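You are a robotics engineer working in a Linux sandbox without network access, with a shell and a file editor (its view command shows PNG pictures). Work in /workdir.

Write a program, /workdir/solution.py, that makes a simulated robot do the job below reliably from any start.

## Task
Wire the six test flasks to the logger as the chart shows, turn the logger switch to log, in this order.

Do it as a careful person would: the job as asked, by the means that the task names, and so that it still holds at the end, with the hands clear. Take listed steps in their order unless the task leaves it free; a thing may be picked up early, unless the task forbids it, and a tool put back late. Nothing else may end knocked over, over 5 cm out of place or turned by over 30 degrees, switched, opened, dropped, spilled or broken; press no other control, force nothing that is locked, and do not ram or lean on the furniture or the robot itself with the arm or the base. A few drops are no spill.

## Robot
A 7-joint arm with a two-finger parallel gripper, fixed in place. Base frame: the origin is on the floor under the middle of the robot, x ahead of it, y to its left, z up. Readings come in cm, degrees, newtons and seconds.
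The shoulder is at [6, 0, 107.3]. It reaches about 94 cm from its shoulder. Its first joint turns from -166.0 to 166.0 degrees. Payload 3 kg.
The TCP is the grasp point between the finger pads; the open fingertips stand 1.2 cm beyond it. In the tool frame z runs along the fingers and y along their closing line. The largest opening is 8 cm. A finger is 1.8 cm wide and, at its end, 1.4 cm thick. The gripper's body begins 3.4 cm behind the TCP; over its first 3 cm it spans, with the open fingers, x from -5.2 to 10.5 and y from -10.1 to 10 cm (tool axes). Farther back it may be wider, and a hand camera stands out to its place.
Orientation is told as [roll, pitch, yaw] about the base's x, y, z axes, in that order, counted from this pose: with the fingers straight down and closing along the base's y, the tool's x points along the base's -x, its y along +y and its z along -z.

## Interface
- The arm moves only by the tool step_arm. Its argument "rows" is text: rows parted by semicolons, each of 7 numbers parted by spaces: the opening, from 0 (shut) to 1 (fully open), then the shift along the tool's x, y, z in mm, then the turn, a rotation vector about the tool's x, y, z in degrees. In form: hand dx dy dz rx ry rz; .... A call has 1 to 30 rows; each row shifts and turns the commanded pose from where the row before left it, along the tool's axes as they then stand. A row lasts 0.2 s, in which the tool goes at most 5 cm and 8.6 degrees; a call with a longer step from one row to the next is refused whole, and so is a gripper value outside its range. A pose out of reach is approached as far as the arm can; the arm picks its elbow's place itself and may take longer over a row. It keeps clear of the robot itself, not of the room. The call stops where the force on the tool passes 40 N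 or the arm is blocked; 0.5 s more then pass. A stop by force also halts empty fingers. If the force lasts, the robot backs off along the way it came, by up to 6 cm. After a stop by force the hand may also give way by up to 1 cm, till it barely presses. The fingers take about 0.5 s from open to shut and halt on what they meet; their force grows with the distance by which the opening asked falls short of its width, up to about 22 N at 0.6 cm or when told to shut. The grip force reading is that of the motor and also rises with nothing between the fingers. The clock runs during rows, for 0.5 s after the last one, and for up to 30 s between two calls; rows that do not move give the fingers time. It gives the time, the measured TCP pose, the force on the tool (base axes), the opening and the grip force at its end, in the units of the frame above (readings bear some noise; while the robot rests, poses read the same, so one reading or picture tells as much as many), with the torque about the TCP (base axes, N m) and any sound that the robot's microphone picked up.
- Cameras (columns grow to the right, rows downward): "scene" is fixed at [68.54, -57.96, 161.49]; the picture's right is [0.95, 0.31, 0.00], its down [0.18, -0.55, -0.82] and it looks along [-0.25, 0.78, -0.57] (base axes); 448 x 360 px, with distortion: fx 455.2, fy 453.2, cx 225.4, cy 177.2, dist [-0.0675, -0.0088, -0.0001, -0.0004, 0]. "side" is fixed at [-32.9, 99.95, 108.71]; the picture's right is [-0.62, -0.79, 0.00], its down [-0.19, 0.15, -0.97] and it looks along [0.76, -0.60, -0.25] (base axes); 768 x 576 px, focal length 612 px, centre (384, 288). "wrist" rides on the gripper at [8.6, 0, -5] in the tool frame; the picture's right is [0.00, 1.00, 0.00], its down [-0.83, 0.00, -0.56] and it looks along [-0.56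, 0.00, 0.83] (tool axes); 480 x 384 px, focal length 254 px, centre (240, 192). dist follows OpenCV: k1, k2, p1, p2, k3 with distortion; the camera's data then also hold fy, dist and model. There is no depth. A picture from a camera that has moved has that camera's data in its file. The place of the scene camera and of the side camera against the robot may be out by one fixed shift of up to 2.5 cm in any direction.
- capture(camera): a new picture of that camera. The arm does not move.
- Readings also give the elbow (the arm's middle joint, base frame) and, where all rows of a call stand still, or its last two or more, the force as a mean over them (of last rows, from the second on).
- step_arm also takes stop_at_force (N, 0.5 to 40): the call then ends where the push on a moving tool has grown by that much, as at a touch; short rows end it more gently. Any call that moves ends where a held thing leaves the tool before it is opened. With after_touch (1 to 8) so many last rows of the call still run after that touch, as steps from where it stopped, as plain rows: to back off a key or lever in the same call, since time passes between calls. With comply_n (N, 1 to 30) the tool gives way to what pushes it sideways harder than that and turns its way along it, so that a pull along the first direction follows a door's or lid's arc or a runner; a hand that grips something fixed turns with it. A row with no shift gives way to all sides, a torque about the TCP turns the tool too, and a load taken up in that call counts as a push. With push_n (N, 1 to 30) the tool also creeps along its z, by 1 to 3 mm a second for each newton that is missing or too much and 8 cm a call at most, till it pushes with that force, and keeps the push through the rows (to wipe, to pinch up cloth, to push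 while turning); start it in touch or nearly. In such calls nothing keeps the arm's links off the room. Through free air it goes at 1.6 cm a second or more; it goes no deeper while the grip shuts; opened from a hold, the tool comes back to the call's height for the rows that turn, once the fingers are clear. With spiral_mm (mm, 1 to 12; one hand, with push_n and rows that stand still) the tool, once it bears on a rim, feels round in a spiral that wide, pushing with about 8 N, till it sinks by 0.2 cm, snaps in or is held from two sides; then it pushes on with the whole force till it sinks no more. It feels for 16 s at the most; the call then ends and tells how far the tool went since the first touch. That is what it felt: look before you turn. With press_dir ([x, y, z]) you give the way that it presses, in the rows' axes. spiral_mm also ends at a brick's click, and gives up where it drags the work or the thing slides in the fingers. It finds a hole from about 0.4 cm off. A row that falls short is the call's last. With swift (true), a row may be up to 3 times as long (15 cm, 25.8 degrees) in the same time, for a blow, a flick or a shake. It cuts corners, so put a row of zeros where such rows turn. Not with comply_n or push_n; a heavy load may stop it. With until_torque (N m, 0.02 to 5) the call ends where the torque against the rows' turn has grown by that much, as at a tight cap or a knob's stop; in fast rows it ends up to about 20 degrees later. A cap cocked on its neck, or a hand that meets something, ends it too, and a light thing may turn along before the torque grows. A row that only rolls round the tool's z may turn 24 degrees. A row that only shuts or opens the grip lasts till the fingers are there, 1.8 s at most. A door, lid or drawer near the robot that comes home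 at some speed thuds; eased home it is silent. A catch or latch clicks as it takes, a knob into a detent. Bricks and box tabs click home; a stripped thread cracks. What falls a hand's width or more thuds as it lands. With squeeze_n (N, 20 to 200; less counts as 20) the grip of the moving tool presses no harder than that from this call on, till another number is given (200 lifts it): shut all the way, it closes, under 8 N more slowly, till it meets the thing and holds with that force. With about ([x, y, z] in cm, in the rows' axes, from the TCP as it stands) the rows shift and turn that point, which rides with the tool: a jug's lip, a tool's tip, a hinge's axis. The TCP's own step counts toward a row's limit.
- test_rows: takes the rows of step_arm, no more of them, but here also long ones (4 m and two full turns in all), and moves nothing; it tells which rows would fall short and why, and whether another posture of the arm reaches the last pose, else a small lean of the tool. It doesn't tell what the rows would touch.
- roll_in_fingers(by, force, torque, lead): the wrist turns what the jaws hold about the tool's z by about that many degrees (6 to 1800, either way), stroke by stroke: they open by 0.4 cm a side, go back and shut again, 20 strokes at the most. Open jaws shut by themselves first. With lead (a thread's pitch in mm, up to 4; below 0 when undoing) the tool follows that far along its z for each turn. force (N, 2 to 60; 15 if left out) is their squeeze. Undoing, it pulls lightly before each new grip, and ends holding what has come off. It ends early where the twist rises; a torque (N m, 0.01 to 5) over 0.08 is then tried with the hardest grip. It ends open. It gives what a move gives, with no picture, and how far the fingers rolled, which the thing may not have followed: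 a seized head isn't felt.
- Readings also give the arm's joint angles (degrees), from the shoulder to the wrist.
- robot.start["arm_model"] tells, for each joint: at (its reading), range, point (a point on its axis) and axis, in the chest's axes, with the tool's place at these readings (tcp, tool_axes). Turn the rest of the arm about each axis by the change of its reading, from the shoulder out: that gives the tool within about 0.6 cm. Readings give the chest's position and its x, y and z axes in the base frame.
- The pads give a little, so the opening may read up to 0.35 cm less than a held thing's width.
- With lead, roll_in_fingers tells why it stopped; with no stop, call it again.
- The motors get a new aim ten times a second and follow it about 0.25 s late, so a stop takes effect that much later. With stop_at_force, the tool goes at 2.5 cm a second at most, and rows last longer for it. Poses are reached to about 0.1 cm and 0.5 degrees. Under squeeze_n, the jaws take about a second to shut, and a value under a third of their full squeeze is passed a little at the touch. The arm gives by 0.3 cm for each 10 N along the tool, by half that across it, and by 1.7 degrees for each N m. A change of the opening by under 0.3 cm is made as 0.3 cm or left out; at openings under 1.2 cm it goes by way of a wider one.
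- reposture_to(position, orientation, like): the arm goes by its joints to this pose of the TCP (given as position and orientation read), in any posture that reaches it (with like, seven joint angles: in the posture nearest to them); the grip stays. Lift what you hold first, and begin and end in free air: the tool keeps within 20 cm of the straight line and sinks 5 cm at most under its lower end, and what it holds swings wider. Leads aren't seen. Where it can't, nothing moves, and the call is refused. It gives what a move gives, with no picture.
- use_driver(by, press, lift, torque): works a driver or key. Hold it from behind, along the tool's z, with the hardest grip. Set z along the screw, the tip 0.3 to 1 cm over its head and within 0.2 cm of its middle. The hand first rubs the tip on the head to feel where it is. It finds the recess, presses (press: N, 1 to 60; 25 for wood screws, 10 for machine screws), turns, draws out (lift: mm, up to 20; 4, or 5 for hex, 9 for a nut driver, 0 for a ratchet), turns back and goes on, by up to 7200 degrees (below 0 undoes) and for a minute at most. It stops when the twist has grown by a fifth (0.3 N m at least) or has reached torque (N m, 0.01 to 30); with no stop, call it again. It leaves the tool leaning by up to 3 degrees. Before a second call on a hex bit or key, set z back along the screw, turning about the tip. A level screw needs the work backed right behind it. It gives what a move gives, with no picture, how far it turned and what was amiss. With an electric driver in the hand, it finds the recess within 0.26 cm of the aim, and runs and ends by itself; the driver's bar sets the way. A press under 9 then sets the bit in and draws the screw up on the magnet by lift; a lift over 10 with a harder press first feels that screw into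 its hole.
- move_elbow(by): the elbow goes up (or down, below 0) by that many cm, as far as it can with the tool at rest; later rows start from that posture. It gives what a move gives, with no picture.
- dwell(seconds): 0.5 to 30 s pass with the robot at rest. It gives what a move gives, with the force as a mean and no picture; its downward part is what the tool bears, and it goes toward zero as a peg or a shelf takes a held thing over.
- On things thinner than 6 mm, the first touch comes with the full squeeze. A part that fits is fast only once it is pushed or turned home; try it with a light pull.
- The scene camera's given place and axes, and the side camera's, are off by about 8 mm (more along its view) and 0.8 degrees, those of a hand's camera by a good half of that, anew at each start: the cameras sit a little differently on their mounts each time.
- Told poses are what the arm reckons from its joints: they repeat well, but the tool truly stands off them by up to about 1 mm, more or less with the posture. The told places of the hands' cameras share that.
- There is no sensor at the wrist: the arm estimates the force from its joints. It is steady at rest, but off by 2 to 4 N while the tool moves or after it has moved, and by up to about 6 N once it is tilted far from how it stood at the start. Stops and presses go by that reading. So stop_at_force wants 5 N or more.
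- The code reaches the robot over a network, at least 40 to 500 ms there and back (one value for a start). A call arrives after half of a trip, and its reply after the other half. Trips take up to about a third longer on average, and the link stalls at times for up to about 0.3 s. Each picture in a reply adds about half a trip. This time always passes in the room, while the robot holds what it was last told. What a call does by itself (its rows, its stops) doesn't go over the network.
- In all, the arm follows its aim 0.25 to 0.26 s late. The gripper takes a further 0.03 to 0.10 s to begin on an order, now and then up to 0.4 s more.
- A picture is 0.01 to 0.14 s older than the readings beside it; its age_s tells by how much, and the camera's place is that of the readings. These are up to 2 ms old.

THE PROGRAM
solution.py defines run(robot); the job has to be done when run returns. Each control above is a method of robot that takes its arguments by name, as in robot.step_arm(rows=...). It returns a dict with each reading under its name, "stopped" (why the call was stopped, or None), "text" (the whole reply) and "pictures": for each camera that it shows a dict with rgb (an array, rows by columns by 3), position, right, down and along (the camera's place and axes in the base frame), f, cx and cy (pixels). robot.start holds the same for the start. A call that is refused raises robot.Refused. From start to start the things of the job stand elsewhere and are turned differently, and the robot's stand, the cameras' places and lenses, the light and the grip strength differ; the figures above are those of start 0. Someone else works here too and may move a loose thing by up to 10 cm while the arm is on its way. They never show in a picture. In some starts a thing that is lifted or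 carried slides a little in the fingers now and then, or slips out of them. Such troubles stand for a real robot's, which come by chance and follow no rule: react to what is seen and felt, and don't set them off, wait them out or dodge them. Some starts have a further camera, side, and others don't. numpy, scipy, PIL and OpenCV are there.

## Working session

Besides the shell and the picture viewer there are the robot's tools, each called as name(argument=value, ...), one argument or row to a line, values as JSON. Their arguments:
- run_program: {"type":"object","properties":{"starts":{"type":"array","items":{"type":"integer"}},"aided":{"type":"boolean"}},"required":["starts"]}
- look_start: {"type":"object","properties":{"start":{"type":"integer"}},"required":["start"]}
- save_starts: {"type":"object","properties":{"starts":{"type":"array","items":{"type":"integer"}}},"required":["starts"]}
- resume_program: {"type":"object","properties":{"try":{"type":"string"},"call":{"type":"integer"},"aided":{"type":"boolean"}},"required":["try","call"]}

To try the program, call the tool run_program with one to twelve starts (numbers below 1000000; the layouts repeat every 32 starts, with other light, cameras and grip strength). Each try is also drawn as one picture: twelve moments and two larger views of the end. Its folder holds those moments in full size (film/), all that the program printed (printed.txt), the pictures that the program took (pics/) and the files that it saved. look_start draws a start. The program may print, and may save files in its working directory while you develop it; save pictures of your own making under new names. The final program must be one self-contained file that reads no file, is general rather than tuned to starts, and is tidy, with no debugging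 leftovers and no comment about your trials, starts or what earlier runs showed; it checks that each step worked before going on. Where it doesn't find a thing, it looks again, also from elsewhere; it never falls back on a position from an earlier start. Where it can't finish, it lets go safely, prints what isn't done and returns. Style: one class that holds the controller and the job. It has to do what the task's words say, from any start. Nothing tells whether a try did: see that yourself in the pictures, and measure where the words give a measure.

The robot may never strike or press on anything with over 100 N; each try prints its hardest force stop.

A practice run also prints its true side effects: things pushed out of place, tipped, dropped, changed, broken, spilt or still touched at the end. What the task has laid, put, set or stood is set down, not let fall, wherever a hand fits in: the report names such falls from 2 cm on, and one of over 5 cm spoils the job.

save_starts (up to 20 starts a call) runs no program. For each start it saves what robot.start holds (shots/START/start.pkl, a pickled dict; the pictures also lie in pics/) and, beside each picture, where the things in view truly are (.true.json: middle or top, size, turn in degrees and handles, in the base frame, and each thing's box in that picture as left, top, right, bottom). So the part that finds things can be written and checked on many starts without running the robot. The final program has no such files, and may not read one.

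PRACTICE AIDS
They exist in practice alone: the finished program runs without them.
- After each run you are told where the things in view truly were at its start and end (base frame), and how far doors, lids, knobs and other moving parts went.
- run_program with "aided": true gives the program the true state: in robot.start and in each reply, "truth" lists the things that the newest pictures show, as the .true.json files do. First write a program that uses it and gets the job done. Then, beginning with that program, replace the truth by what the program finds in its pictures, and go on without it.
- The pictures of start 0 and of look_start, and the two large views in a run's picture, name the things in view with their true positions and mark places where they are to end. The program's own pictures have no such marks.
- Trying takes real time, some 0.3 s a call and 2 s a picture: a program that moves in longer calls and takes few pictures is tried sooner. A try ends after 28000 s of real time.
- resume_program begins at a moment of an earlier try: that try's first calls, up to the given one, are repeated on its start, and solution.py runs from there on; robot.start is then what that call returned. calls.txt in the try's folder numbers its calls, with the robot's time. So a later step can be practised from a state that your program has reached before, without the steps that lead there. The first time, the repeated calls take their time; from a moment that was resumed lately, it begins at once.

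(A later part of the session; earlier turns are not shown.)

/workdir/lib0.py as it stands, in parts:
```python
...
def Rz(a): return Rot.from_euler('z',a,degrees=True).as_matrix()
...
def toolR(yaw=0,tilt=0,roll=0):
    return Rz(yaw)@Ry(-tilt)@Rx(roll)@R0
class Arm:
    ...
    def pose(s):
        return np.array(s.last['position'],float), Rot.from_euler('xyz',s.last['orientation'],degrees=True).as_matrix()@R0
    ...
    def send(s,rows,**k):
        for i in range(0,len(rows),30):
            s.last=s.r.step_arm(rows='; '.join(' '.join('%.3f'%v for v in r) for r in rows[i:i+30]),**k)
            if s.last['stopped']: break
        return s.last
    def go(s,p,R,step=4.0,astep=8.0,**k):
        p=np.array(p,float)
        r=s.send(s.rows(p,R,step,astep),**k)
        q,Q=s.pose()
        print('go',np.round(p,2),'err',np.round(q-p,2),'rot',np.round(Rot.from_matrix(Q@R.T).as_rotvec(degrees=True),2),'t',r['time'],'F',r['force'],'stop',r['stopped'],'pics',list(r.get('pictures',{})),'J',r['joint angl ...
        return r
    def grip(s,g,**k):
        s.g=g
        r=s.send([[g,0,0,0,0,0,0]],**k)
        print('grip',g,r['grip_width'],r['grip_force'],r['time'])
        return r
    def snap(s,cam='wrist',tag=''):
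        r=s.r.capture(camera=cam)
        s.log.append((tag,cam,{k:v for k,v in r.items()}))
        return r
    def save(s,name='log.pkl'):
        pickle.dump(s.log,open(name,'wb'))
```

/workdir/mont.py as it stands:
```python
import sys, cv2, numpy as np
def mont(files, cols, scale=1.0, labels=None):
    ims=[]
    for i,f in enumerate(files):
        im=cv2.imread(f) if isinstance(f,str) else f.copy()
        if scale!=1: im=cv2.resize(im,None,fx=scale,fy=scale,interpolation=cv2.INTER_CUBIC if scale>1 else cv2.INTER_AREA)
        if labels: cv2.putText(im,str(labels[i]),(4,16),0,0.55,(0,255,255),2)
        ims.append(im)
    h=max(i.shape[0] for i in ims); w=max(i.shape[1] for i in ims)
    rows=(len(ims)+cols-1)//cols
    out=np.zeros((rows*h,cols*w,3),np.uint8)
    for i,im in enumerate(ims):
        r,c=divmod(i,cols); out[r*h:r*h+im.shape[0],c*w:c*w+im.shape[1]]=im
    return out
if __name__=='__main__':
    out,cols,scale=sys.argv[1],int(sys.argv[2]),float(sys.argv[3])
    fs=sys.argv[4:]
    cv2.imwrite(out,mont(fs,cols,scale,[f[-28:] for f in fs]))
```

View /workdir/v/a.png

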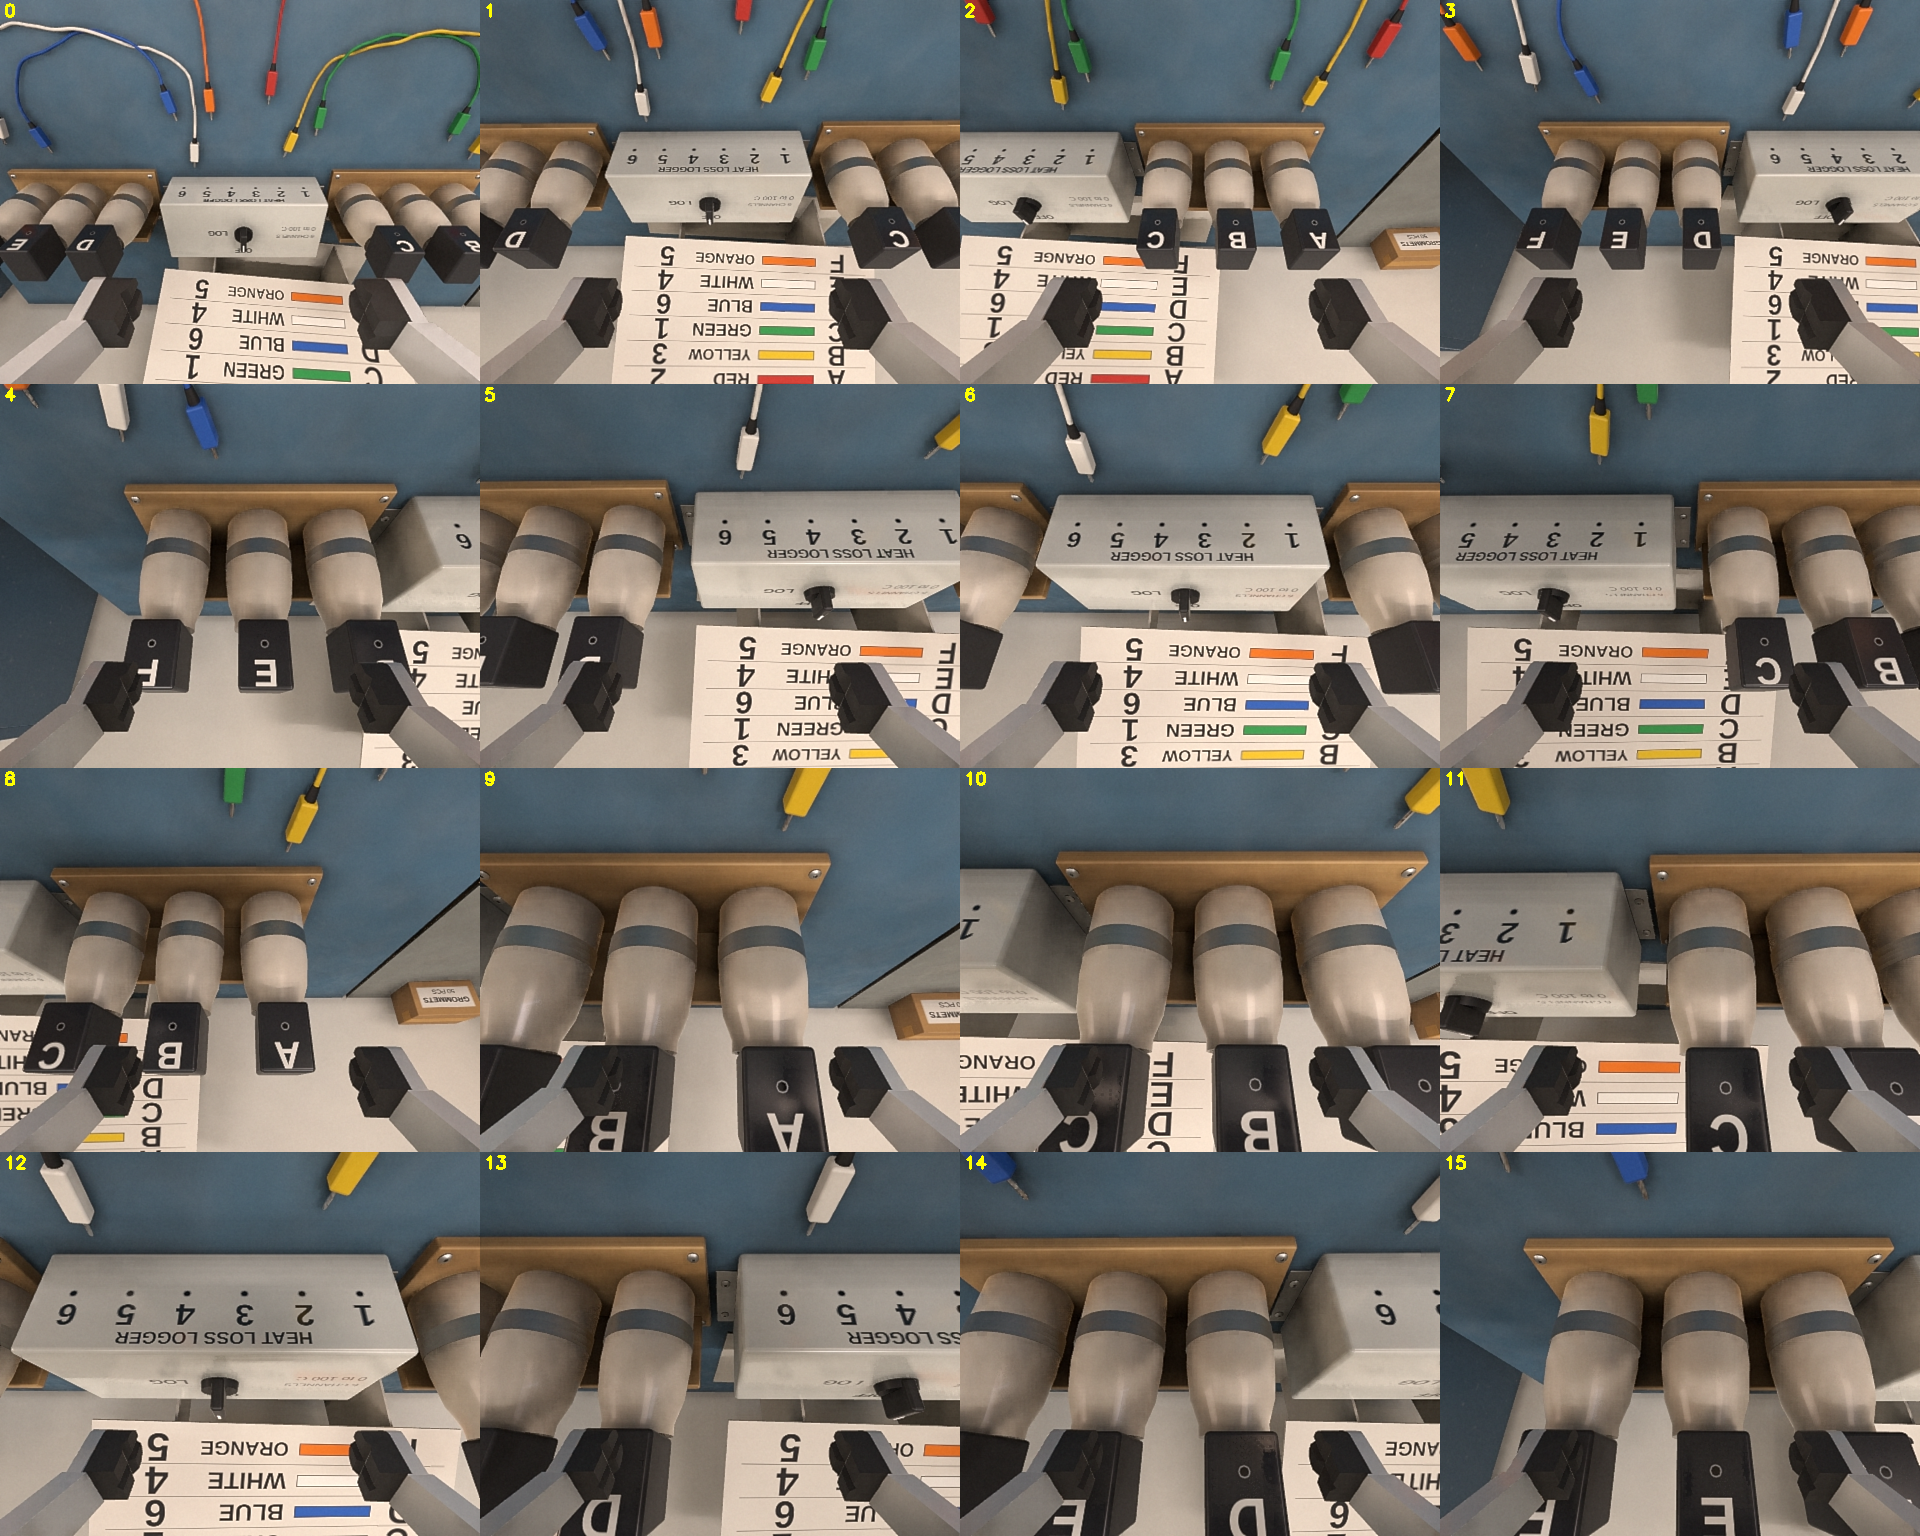

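View /workdir/v/b.png

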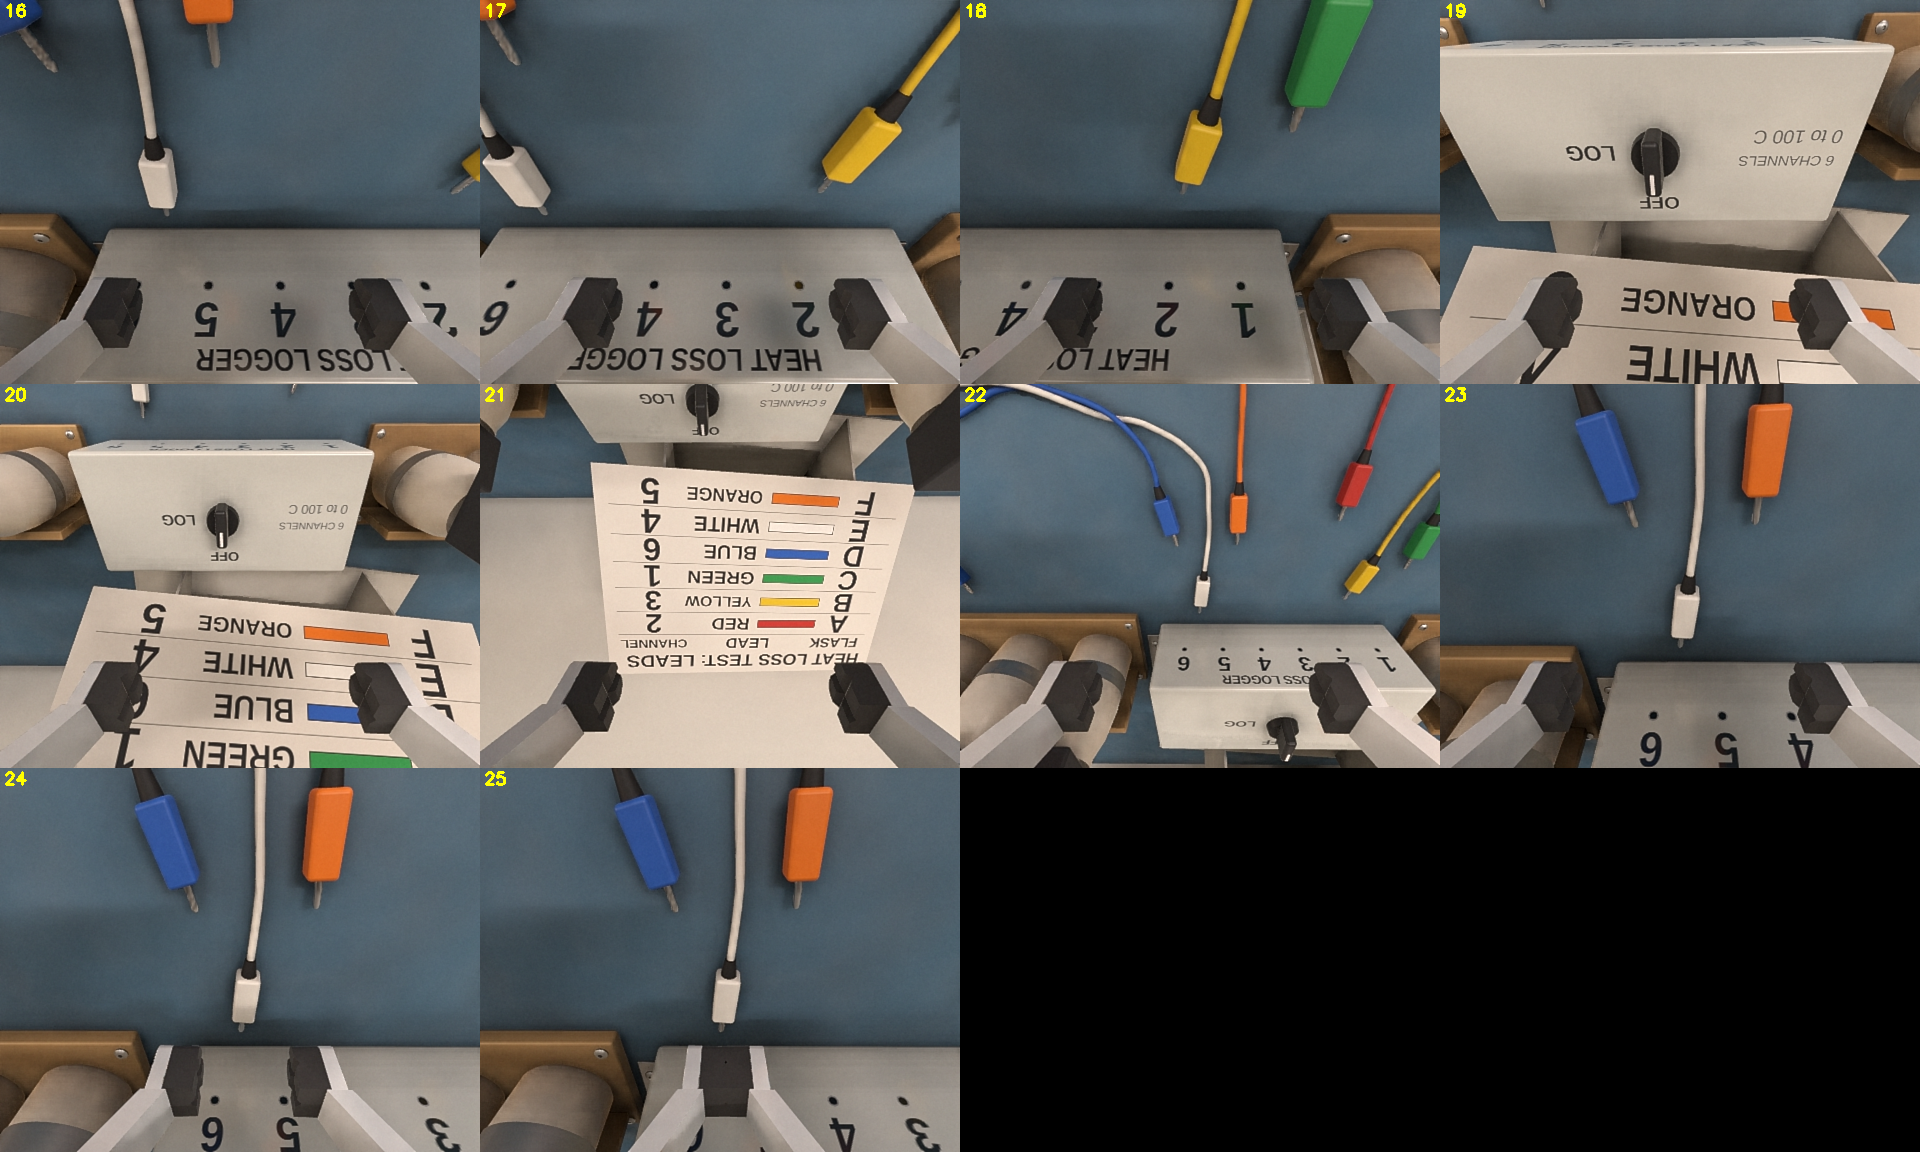

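```bash
cd /workdir; cat > ba0.py <<'E'
import pickle, numpy as np, cv2
from scipy.optimize import least_squares
from scipy.spatial.transform import Rotation as Rot
log=pickle.load(open('runs/003_start1/log.pkl','rb'))
P=[l[2]['pictures']['wrist'] for l in log if l[1]=='wrist']
def cam(p,he):
    R=np.array([p['right'],p['down'],p['along']]).T
    u,_,vt=np.linalg.svd(R); R=u@vt
    return np.array(p['position'])+R@he[:3], R@Rot.from_rotvec(he[3:6],degrees=True).as_matrix()
def proj(p,X,he):
    c,R=cam(p,he); q=(np.atleast_2d(X)-c)@R
    f=p['f']*(1+(he[6] if len(he)>6 else 0))
    return np.c_[q[:,0]/q[:,2]*f+p['cx'],q[:,1]/q[:,2]*f+p['cy']]
def tri(obs,he):
    A=np.zeros((3,3));b=np.zeros(3)
    for i,uv in obs:
        p=P[i];c,R=cam(p,he); d=R@np.array([(uv[0]-p['cx'])/p['f'],(uv[1]-p['cy'])/p['f'],1]); d/=np.linalg.norm(d)
        M=np.eye(3)-np.outer(d,d);A+=M;b+=M@c
    return np.linalg.solve(A,b)
def m(i,x,y):
    k=i if i<16 else i-16
    return (i,(x-480*(k%4),y-384*(k//4)))
man={
'h6':[m(12,73,1294),m(23,1653,715),m(13,784,1294),m(1,634,150)],
'h5':[m(12,130,1294),m(23,1722,716),m(16,208,286),m(1,664,150)],
'h4':[m(12,187,1294),m(16,280,286),m(17,654,285),m(1,694,150)],
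'h3':[m(12,244,1294),m(17,726,285),m(1,724,150)],
'h2':[m(12,301,1294),m(17,798,285),m(18,1169,286)],
'h1':[m(12,359,1294),m(18,1240,286),m(11,1570,912)],
'A':[m(9,782,1086),m(8,284,1025),m(10,1423,1084)],
'B':[m(10,1255,1084),m(8,172,1025),m(11,1896,1088)],
'C':[m(11,1725,1087),m(8,60,1025),m(7,1764,641)],
'D':[m(14,1244,1471),m(5,615,640),m(3,1701,221)],
'E':[m(15,1715,1471),m(4,264,642),m(3,1622,222)],
'F':[m(4,151,642),m(3,1542,222)],
}
he=np.zeros(6)
X={k:tri(o,he) for k,o in man.items()}
for k in X: print(k,X[k].round(2))
def refine(im,uv,rad,ring):
    g=cv2.cvtColor(im,cv2.COLOR_RGB2GRAY).astype(float)
    for it in range(3):
        x0,y0=int(round(uv[0])),int(round(uv[1])); r=int(rad*1.7+2)
        if x0-r<0 or y0-r<0 or x0+r>=480 or y0+r>=384: return None
        w=g[y0-r:y0+r+1,x0-r:x0+r+1]; yy,xx=np.mgrid[-r:r+1,-r:r+1]
        bg=np.median(w); d=(w-bg) if ring else (bg-w)
        d=np.clip(d-0.3*d.max(),0,None)*((xx+x0-uv[0])**2+(yy+y0-uv[1])**2<(rad*1.5+1)**2)
        if d.max()<12: return None
        uv=np.array([x0+(d*xx).sum()/d.sum(),y0+(d*yy).sum()/d.sum()])
    return uv
names=list(X)
for rnd in range(3):
    obs=[]
    for j,k in enumerate(names):
        for i,p in enumerate(P):
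            if i in(19,20,21): continue
            uv=proj(p,X[k],he)[0]; c,R=cam(p,he); z=((X[k]-c)@R)[2]
            if z<3: continue
            if uv[1]>270 and (uv[0]<150 or uv[0]>340): continue
            ring=k[0]!='h'
            q=refine(p['rgb'],uv,(0.35 if ring else 0.25)*254/z,ring)
            if q is not None and np.linalg.norm(q-uv)<(4 if rnd==0 else 1.5): obs.append((i,j,q))
    def res(v):
        h=v[:6];Y=v[6:].reshape(-1,3)
        return np.concatenate([proj(P[i],Y[j],h)[0]-q for i,j,q in obs]+[h[:3]/0.5*0.3,h[3:6]/0.5*0.3])
    s=least_squares(res,np.r_[he,np.concatenate([X[k] for k in names])],loss='soft_l1',f_scale=0.5)
    he=s.x[:6];X={k:s.x[6+3*j:9+3*j] for j,k in enumerate(names)}
    print(len(obs),'rms',np.sqrt(np.mean(s.fun**2)),he.round(3))
for j,k in enumerate(names): print(k,X[k].round(2),sum(o[1]==j for o in obs))
r=s.fun[:-6].reshape(-1,2)
for i in range(len(P)):
    q=[r[n] for n,o in enumerate(obs) if o[0]==i]
    if q: print(i,len(q),np.mean(q,0).round(2),np.std(q,0).round(2))
more={
'log front top R':[m(20,68,452),m(12,12,1351),m(6,1036,565)],
'log front top L':[m(20,374,452),m(12,418,1350),m(19,1894,45)],
'log front bot R':[m(12,54,1255),m(16,108,230),m(22,1162,625)],
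'log front bot L':[m(12,387,1255),m(18,1281,231),m(22,1384,625)],
'log back top R':[m(20,106,571),m(19,1498,220),m(12,87,1398)],
'log back top L':[m(20,345,570),m(19,1828,220),m(12,354,1397)],
'knob mark front':[m(19,1652,175),m(20,222,532)],
'knob mark back':[m(19,1652,194),m(20,222,547),m(12,219,1416)],
'screw L in':[m(10,1073,873),m(11,1662,874),m(18,1343,238),m(20,381,434)],
'screw L out':[m(10,1409,872),m(9,814,873),m(8,313,877)],
'screw R in':[m(15,1873,1256),m(14,1282,1256),m(16,41,237),m(20,69,433)],
'screw R out':[m(15,1539,1258),m(4,135,497),m(3,1545,130)],
'board L out top':[m(9,830,863),m(10,1427,863),m(8,323,873)],
'board L out bot':[m(9,826,853),m(10,1423,852),m(8,321,867)],
'board L in top':[m(10,1056,862),m(11,1649,863),m(8,51,875)],
'board R out top':[m(15,1523,1248),m(4,124,492)],
'board R in top':[m(15,1894,1247),m(4,397,491),m(13,706,1246)],
'capA front top L':[m(8,315,1072),m(2,1335,251)],
'capA front top R':[m(8,256,1073),m(2,1289,251)],
'capA front bot L':[m(8,307,1003),m(9,809,1050)],
'capA front bot R':[m(8,260,1003),m(9,744,1050)],
'chart bot R':[m(21,591,463),m(20,92,587),m(19,1473,246)],
'chart bot L':[m(21,913,486),m(20,472,623)],
'chart top R':[m(21,617,673)],
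}
for k,o in more.items():
    if len(o)>1:
        Y=tri(o,he); print(k,Y.round(2),[np.round(np.linalg.norm(proj(P[i],Y,he)[0]-uv),1) for i,uv in o])
pickle.dump((he,X),open('ba0.pkl','wb'))
E
python3 ba0.py
```

```text
h6 [64.64 -9.63 77.33]
h5 [64.7  -5.66 77.32]
h4 [64.69 -1.65 77.3 ]
h3 [64.74  2.37 77.25]
h2 [64.56  6.29 77.32]
h1 [64.59 10.3  77.27]
A [64.37 37.26 88.22]
B [64.44 28.81 88.22]
C [64.52 20.33 88.18]
D [ 66.34 -19.21  87.79]
E [ 64.82 -28.17  88.18]
F [ 65.08 -36.88  88.04]
89 rms 0.18821231119938334 [ 0.067 -0.132  0.462  0.014 -0.51   0.027]
90 rms 0.1899848492259856 [ 0.098 -0.115  0.462  0.021 -0.514  0.025]
90 rms 0.18998249909116258 [ 0.098 -0.114  0.462  0.021 -0.514  0.025]
h6 [64.92 -9.76 76.9 ] 12
h5 [64.91 -5.75 76.9 ] 13
h4 [64.91 -1.75 76.9 ] 12
h3 [64.91  2.25 76.9 ] 11
h2 [64.91  6.25 76.9 ] 12
h1 [64.91 10.26 76.89] 11
A [64.77 37.24 87.95] 3
B [64.81 28.76 87.94] 5
C [64.86 20.26 87.92] 6
D [  981.2   -852.81 -3330.48] 0
E [ 64.88 -28.26  87.93] 3
F [ 64.81 -36.72  87.95] 2
0 8 [-0.07 -0.23] [0.17 0.06]
1 7 [ 0.32 -0.11] [0.13 0.07]
2 8 [-0.07  0.1 ] [0.1  0.04]
3 7 [0.17 0.07] [0.15 0.04]
4 3 [-0.1  -0.05] [0.12 0.07]
5 6 [-0.17 -0.  ] [0.08 0.03]
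6 6 [-0.24  0.26] [0.07 0.03]
7 7 [-0.07  0.07] [0.07 0.13]
8 3 [-0.07 -0.04] [0.14 0.07]
9 1 [0.26 0.04] [0. 0.]
10 2 [-0.   -0.08] [0.03 0.09]
11 4 [ 0.1  -0.08] [0.07 0.04]
12 6 [ 0.19 -0.16] [0.08 0.03]
13 3 [-0.2  -0.02] [0.07 0.03]
14 1 [0.25 0.06] [0. 0.]
15 1 [ 0.08 -0.02] [0. 0.]
16 2 [-0.03  0.02] [0.15 0.02]
17 3 [-0.29 -0.23] [0.32 0.06]
18 2 [-0.03  0.31] [0.18 0.05]
22 6 [0.21 0.24] [0.12 0.06]
23 2 [-0.17 -0.05] [0.14 0.05]
24 2 [ 0.14 -0.01] [0.16 0.01]
log front top R [ 65.02 -12.44  81.3 ] [np.float64(0.5), np.float64(1.0), np.float64(0.6)]
log front top L [64.99 13.11 81.18] [np.float64(0.9), np.float64(0.5), np.float64(1.5)]
log front bot R [ 65.22 -12.66  73.09] [np.float64(1.3), np.float64(2.0), np.float64(0.4)]
log front bot L [65.16 13.29 73.1 ] [np.float64(1.1), np.float64(1.0), np.float64(0.3)]
log back top R [ 76.82 -13.25  81.25] [np.float64(3.7), np.float64(6.9), np.float64(9.0)]
log back top L [76.86 13.58 81.12] [np.float64(1.0), np.float64(1.6), np.float64(2.3)]
knob mark front [70.76  0.39 84.56] [np.float64(0.4), np.float64(0.2)]
knob mark back [72.48  0.22 83.95] [np.float64(1.0), np.float64(0.9), np.float64(0.4)]
screw L in [64.36 16.68 74.14] [np.float64(1.1), np.float64(1.3), np.float64(0.5), np.float64(0.1)]
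screw L out [64.21 40.89 74.09] [np.float64(2.2), np.float64(2.1), np.float64(2.9)]
screw R in [ 64.28 -16.2   74.1 ] [np.float64(1.7), np.float64(0.9), np.float64(1.4), np.float64(0.5)]
screw R out [ 63.61 -39.98  74.73] [np.float64(1.4), np.float64(0.7), np.float64(0.3)]
board L out top [63.62 41.77 73.91] [np.float64(0.6), np.float64(1.5), np.float64(0.9)]
board L out bot [63.44 41.59 73.18] [np.float64(1.3), np.float64(0.2), np.float64(0.8)]
board L in top [63.65 15.77 73.82] [np.float64(1.0), np.float64(1.3), np.float64(0.3)]
board R out top [ 63.18 -40.91  74.39] [np.float64(0.4), np.float64(0.3)]
board R in top [ 63.69 -15.15  73.79] [np.float64(0.3), np.float64(0.3), np.float64(0.2)]
capA front top L [65.58 39.14 90.97] [np.float64(3.2), np.float64(2.3)]
capA front top R [66.22 34.75 90.88] [np.float64(5.7), np.float64(4.2)]
capA front bot L [65.25 39.13 86.1 ] [np.float64(1.6), np.float64(2.3)]
capA front bot R [64.63 35.41 86.22] [np.float64(0.4), np.float64(0.6)]
chart bot R [ 77.21 -13.17  83.76] [np.float64(1.0), np.float64(1.4), np.float64(1.1)]
chart bot L [81.68 27.33 84.26] [np.float64(1.0), np.float64(1.5)]
```

```bash
cd /workdir; cat > t1.py <<'E'
exec(open('ba0.py').read().split("man={")[0])
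he,X=pickle.load(open('ba0.pkl','rb'))
from mont import mont
def crop(i,x,y,w,h,s):
    im=P[i]['rgb'][y:y+h,x:x+w,::-1]; im=cv2.resize(im,None,fx=s,fy=s,interpolation=cv2.INTER_CUBIC)
    for a in range((x//10+1)*10,x+w,10): cv2.putText(im,str(a),(int((a-x+.5)*s)-10,10),0,.35,(0,255,255),1); cv2.line(im,(int((a-x+.5)*s),12),(int((a-x+.5)*s),18),(0,255,255))
    for a in range((y//10+1)*10,y+h,10): cv2.putText(im,str(a),(0,int((a-y+.5)*s)+3),0,.35,(0,255,255),1); cv2.line(im,(24,int((a-y+.5)*s)),(30,int((a-y+.5)*s)),(0,255,255))
    return im
cv2.imwrite('v/a.png',mont([crop(23,270,0,120,160,5),crop(17,325,60,120,160,5),crop(25,185,190,120,175,5),crop(23,50,240,120,144,5),crop(23,330,240,120,144,5),crop(10,235,260,120,124,5)],3))
E
python3 t1.py
```

```text
(no output)
```

View /workdir/v/a.png

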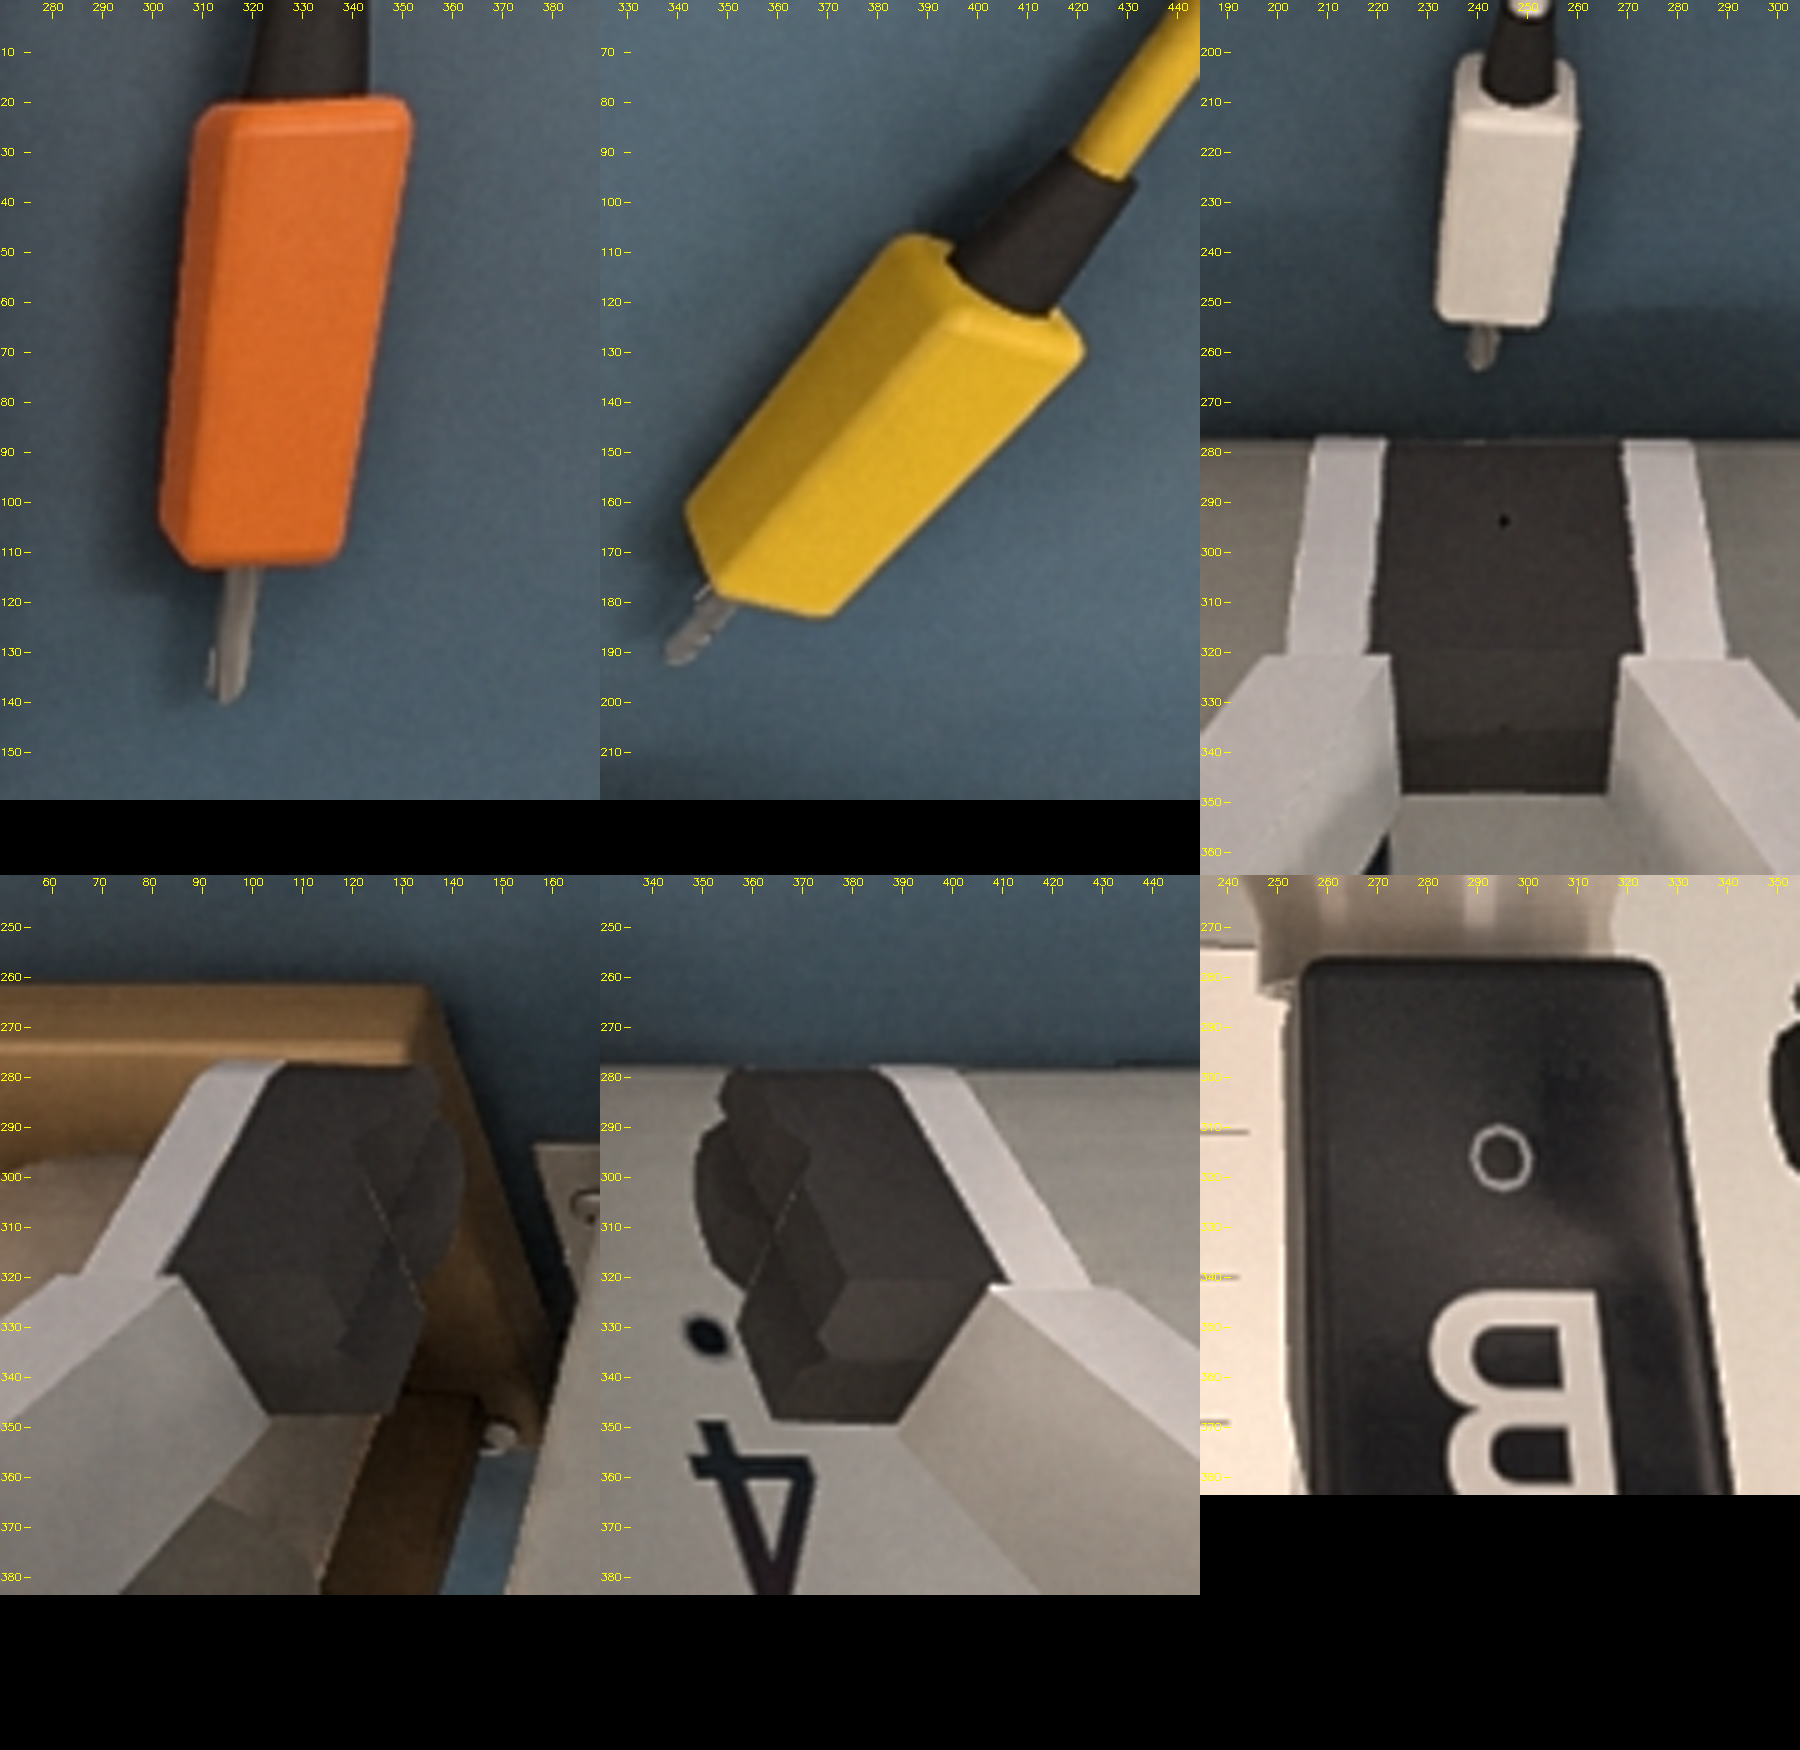

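```bash
cd /workdir; cat > t2.py <<'E'
exec(open('ba0.py').read().split("man={")[0])
he,X=pickle.load(open('ba0.pkl','rb'))
def bp(i,uv,z):
    p=P[i];c,R=cam(p,he); d=R@np.array([(uv[0]-p['cx'])/p['f'],(uv[1]-p['cy'])/p['f'],1]); return (c+d*(z-c[2])/d[2]).round(2)
print('white true 59.9,-8.2')
print('tip',bp(25,(240.5,263),73.6),'front',bp(25,(243,254.5),74.25),'rear top',bp(25,(248,214),74.25),'rear bot',bp(25,(248,200),72.95),'relief end',bp(25,(250,193),73.85))
print('yellow true 58.1,7.6')
print('tip',bp(17,(339,192),73.6),'front',bp(17,(360,181),74.25),'rear top',bp(17,(409,126),74.25),'relief end',bp(17,(426,94),73.85), 'w',bp(17,(348,178),74.25),bp(17,(371,183),74.25))
print('orange tip',bp(23,(314.5,140),73.6),'front',bp(23,(322,112.5),74.25),'rear',bp(23,(333,22),74.25),'pin w',bp(23,(314,120),73.6),bp(23,(321,120),73.6))
print('hole',bp(23,(351,332),76.9))
c,R=cam(P[23],he); z=((X['h4']-c)@R)[2]; print('hole dia',8.5*z/254)
c,R=cam(P[10],he); z=((X['B']-c)@R)[2]; print('ring dia',11.5*z/254)
E
python3 t2.py
cat lib0.py > solution.py; cat >> solution.py <<'E'
def run(robot):
    a=Arm(robot)
    T=12
    R=toolR(-6,T)
    a.go([52,-8,95],toolR(0,T))
    a.grip(0.45)
    c=np.array([59.9,-8.2,73.6]); ax=Rz(-6)@[1,0,0]
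    g=c-0.5*ax+[0,0,0.75]
    a.go(g+[0,0,4],R); a.snap()
    a.go(g+[0,0,1],R); 
    a.go(g,R,step=0.5,stop_at_force=8); a.snap(); a.snap('side')
    a.grip(0); a.snap()
    a.go(g+[-1,0,3],R); r=a.snap(); print([t for t in r['truth'] if t['name']=='white plug'])
    h=np.array([64.91,-1.75,76.9])
    R=toolR(0,T)
    for d in (6,4.5,3.8):
        a.go(h+[-d,0,0.75],R); r=a.snap(); print([t for t in r['truth'] if t['name']=='white plug'])
    a.snap('side')
    for i in range(12):
        r=a.send([[0,*(a.pose()[1].T@[2.5,0,0]),0,0,0]],stop_at_force=25)
        print(r['position'],r['orientation'],r['force'],r['moment'],r['stopped'],r['text'][-100:] if 'sound' in r['text'] else '', [k for k in r if 'sound' in k])
        if i%2: a.snap()
        if r['stopped']: print(r['text']); break
    a.snap(); a.snap('side')
    a.grip(0.3); a.snap()
    a.go(a.pose()[0]+[-1,0,5],R); r=a.snap(); a.snap('side'); print([t for t in r['truth'] if t['name']=='white plug'])
    a.save()
E
```

```text
white true 59.9,-8.2
tip [62.8  -8.25 73.6 ] front [61.28 -8.08 74.25] rear top [58.2  -7.82 74.25] rear bot [58.24 -7.79 72.95] relief end [57.14 -7.72 73.85]
yellow true 58.1,7.6
tip [60.89  7.08 73.6 ] front [59.37  7.44 74.25] rear top [56.42  8.22 74.25] relief end [55.39  8.47 73.85] w [59.18  6.84 74.25] [59.51  8.   74.25]
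orange tip [54.39 -4.75 73.6 ] front [52.93 -4.83 74.25] rear [49.88 -5.01 74.25] pin w [53.46 -4.92 73.6 ] [53.46 -4.62 73.6 ]
hole [64.92 -1.69 76.9 ]
hole dia 0.4969272005891553
ring dia 0.5804518590118372
```

run_program(
  starts=[1],
  aided=true,
)

```text
start 1: the program ran to its end; ended at 24 s after 44 calls; force stops 1, the hardest at 40 N; side effects: none; picture: runs/004_start1/film.png
truly, at the start (base frame, cm): red lead middle [36.9, 24.9, 72.1]; red plug middle [52.6, 43.2, 73.6], turned -95.0 degrees; red plug middle [49.2, 3.9, 73.6], turned -95.0 degrees; yellow lead middle [46.9, 25.3, 73.3]; yellow plug middle [58.4, 38.3, 73.6], turned -102.0 degrees; yellow plug middle [58.1, 7.6, 73.6], turned -106.0 degrees; green lead middle [46.0, 23.2, 73.4]; green plug middle [55.1, 33.3, 73.6], turned -96.0 degrees; green plug middle [54.1, 11.7, 73.7], turned -93.0 degrees; blue lead middle [46.3, -24.1, 73.4]; blue plug middle [57.3, -33.0, 73.6], turned -75.0 degrees; blue plug middle [51.8, -11.2, 73.7], turned -76.0 degrees; white lead middle [46.4, -22.0, 73.3]; white plug middle [55.7, -39.0, 73.6], turned -103.0 degrees; white plug middle [59.9, -8.2, 73.6], turned -96.0 degrees; orange lead middle [38.1, -25.4, 72.8]
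truly, at the end (base frame, cm): red lead middle [36.9, 24.9, 72.1]; red plug middle [52.6, 43.2, 73.6], turned -95.0 degrees; red plug middle [49.2, 3.9, 73.6], turned -95.0 degrees; yellow lead middle [46.9, 25.3, 73.3]; yellow plug middle [58.4, 38.3, 73.6], turned -102.0 degrees; yellow plug middle [58.1, 7.6, 73.6], turned -106.0 degrees; green lead middle [46.0, 23.2, 73.4]; green plug middle [55.1, 33.3, 73.6], turned -96.0 degrees; green plug middle [54.1, 11.7, 73.7], turned -93.0 degrees; blue lead middle [46.4, -24.0, 73.3]; blue plug middle [57.3, -33.0, 73.6], turned -76.0 degrees; blue plug middle [51.8, -11.1, 73.7], turned -77.0 degrees; white lead middle [49.4, -18.6, 74.0]; white plug middle [55.8, -38.8, 73.6], turned -113.0 degrees; white plug middle [63.4, -2.0, 77.0], turned -90.0 degrees; orange lead middle [38.1, -25.4, 72.8]
e': [55.8, -38.8, 73.6], 'size': [1.3, 1.3, 5.6], 'yaw': -110.0, 'tilt': 90, 'foot_top_z': [73.0, 74.3]}, {'name': 'white plug', 'centre': [61.7, -1.8, 77.0], 'size': [1.3, 1.3, 5.6], 'yaw': -89.0, 'tilt': 90, 'foot_top_z': [76.3, 77.6]}]
[61.31, -1.74, 77.63] [0.4, -11.8, 0.2] [-1.1, 0.4, -0.3] [-0.12, -0.17, 0.01] None  []
[61.43, -1.79, 77.61] [0.4, -11.7, 0.1] [-3.3, -0.5, 1.4] [-0.14, -0.15, 0.0] None  []
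[61.64, -1.93, 77.66] [0.4, -11.9, 0.0] [-7.2, -1.2, 3.0] [-0.21, -0.36, -0.03] None  []
[61.89, -1.93, 77.72] [0.3, -11.7, -0.1] [-7.3, -1.9, 1.2] [-0.23, -0.14, -0.13] None  []
[62.15, -1.93, 77.7] [0.3, -11.7, -0.1] [-6.1, -3.5, -0.6] [-0.14, -0.15, -0.12] None  []
[62.24, -1.94, 77.7] [0.3, -11.6, -0.1] [-8.6, -4.0, 0.5] [-0.12, -0.09, -0.09] None  []
[62.36, -1.94, 77.68] [0.4, -11.5, -0.1] [-12.0, -2.7, 0.9] [-0.19, -0.04, -0.07] None  []
[62.8, -1.93, 77.7] [0.3, -11.6, -0.1] [-9.1, -3.2, 2.3] [-0.2, -0.04, -0.05] None  []
[62.8, -1.93, 77.7] [0.4, -11.6, -0.1] [-15.5, -2.6, 4.0] [-0.19, -0.06, -0.03] None  []
[62.81, -1.93, 77.69] [0.4, -11.4, -0.1] [-22.3, -2.7, 5.4] [-0.17, -0.06, -0.04] None  []
[62.85, -1.93, 77.66] [0.4, -11.1, 0.0] [-30.0, -2.1, 7.8] [-0.2, -0.13, -0.01] None  []
[62.99, -1.96, 77.62] [0.3, -10.8, 0.0] [-1.2, -0.6, -0.3] [-0.11, -0.09, 0.07] stopped in row 1: the force on the tool passed its limit at 40 N (the readings are from after the stop); the commanded pose is now the measured one  []
time: 21.2
position: [62.99, -1.96, 77.62]
orientation: [0.3, -10.8, 0.0]
force: [-1.2, -0.6, -0.3]
moment: [-0.11, -0.09, 0.07]
grip_width: 1.23
grip_force: 28.8
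joint angles: [18.3, 34.1, -15.8, 125.8, 38.2, 13.0, -30.8]
elbow: [29.81, 5.5, 129.0]
joints allow a turn about the tool's z of: [170.0, -250.0]
chest position: [0.0, -0.0, 107.28]
chest axes: [[1.0, 0.0, 0.0], [0.0, 1.0, 0.0], [0.0, 0.0, 1.0]]
stops so far: 1, the hardest at 40 N
stopped in row 1: the force on the tool passed its limit at 40 N (the readings are from after the stop); the commanded pose is now the measured one
grip 0.3 2.42 0.0 22.3
go [62.02 -1.93 82.54] err [-0.05 -0.01 -0.04] rot [ 0.1  -0.1   0.02] t 23.4 F [-0.4, 0.3, 1.1] stop None pics [] J [22.8, 26.1, -20.8, 131.0, 34.0, 14.5, -27.3]
[{'name': 'white plug', 'centre': [55.8, -38.8, 73.6], 'size': [1.3, 1.3, 5.6], 'yaw': -113.0, 'tilt': 90, 'foot_top_z': [73.0, 74.3]}, {'name': 'white plug', 'centre': [63.4, -2.0, 77.0], 'size': [1.3, 1.3, 5.6], 'yaw': -90.0, 'tilt': 90, 'foot_top_z': [76.3, 77.7]}]
```

```bash
cd /workdir; head -16 runs/004_start1/printed.txt | cut -c1-330; python3 - <<'E'
from mont import *
import glob
fs=sorted(glob.glob('runs/004_start1/pics/*wrist.png'))[1:]
cv2.imwrite('v/a.png',mont(fs[:16],4,1,list(range(16))))
fs=sorted(glob.glob('runs/004_start1/pics/*side.png'))[1:]
cv2.imwrite('v/b.png',mont([cv2.imread(f)[150:450,230:530] for f in fs],4,1.6))
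E
```

```text
go [52. -8. 95.] err [ 0.04  0.   -0.04] rot [ 0.   0.3 -0.3] t 1.6 F [-0.7, 1.7, 0.3] stop None pics [] J [23.5, -7.8, -34.7, 150.3, -5.1, 24.7, -6.7]
grip 0.45 3.64 0.0 2.6
go [59.4  -8.15 78.35] err [ 0.03 -0.05  0.01] rot [ 0.08 -0.21  0.02] t 4.1 F [0.0, -0.6, 1.5] stop None pics [] J [10.9, 30.0, -13.6, 132.2, 42.1, 8.5, -35.5]
go [59.4  -8.15 75.35] err [ 0.03 -0.01  0.05] rot [-0.1   0.01  0.08] t 5.0 F [-1.8, 0.4, 0.8] stop None pics [] J [8.4, 34.7, -10.3, 129.7, 46.8, 6.0, -39.7]
go [59.4  -8.15 74.35] err [-0.03  0.02  0.02] rot [-0.1   0.01  0.08] t 6.2 F [0.2, 0.2, 0.7] stop None pics [] J [6.8, 36.2, -8.4, 129.0, 47.7, 4.8, -40.8]
grip 0 1.23 28.9 7.4
go [58.4  -8.15 77.35] err [-0.01  0.04 -0.07] rot [-0.09  0.11  0.08] t 8.2 F [-0.6, 0.9, -0.3] stop None pics [] J [10.2, 30.8, -12.2, 133.0, 45.3, 6.8, -38.4]
[{'name': 'white plug', 'centre': [55.7, -39.0, 73.6], 'size': [1.3, 1.3, 5.6], 'yaw': -103.0, 'tilt': 90, 'foot_top_z': [73.0, 74.3]}, {'name': 'white plug', 'centre': [59.0, -8.2, 76.6], 'size': [1.3, 1.3, 5.6], 'yaw': -96.0, 'tilt': 90, 'foot_top_z': [76.0, 77.3]}]
go [58.91 -1.75 77.65] err [ 0.05 -0.02  0.06] rot [-0.1  -0.1  -0.22] t 9.3 F [0.0, 0.0, -0.5] stop None pics [] J [16.7, 30.0, -12.1, 133.7, 42.6, 6.5, -35.0]
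[{'name': 'white plug', 'centre': [55.8, -38.9, 73.6], 'size': [1.3, 1.3, 5.6], 'yaw': -105.0, 'tilt': 90, 'foot_top_z': [73.0, 74.3]}, {'name': 'white plug', 'centre': [59.6, -1.8, 77.0], 'size': [1.3, 1.3, 5.6], 'yaw': -90.0, 'tilt': 90, 'foot_top_z': [76.4, 77.7]}]
go [60.41 -1.75 77.65] err [ 0.09  0.   -0.02] rot [-0.1   0.   -0.22] t 10.2 F [0.0, 0.6, 0.0] stop None pics [] J [17.4, 31.6, -13.3, 130.9, 41.3, 8.2, -33.5]
[{'name': 'white plug', 'centre': [55.8, -38.9, 73.6], 'size': [1.3, 1.3, 5.6], 'yaw': -108.0, 'tilt': 90, 'foot_top_z': [73.0, 74.3]}, {'name': 'white plug', 'centre': [61.1, -1.8, 76.9], 'size': [1.3, 1.3, 5.6], 'yaw': -90.0, 'tilt': 90, 'foot_top_z': [76.3, 77.6]}]
go [61.11 -1.75 77.65] err [-0.02  0.03  0.  ] rot [0.39 0.2  0.28] t 11.1 F [-0.2, 0.1, -1.1] stop None pics [] J [16.9, 32.0, -13.3, 129.7, 40.8, 9.4, -33.7]
[{'name': 'white plug', 'centre': [55.8, -38.8, 73.6], 'size': [1.3, 1.3, 5.6], 'yaw': -110.0, 'tilt': 90, 'foot_top_z': [73.0, 74.3]}, {'name': 'white plug', 'centre': [61.7, -1.8, 77.0], 'size': [1.3, 1.3, 5.6], 'yaw': -89.0, 'tilt': 90, 'foot_top_z': [76.3, 77.6]}]
[61.31, -1.74, 77.63] [0.4, -11.8, 0.2] [-1.1, 0.4, -0.3] [-0.12, -0.17, 0.01] None  []
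[61.43, -1.79, 77.61] [0.4, -11.7, 0.1] [-3.3, -0.5, 1.4] [-0.14, -0.15, 0.0] None  []
```

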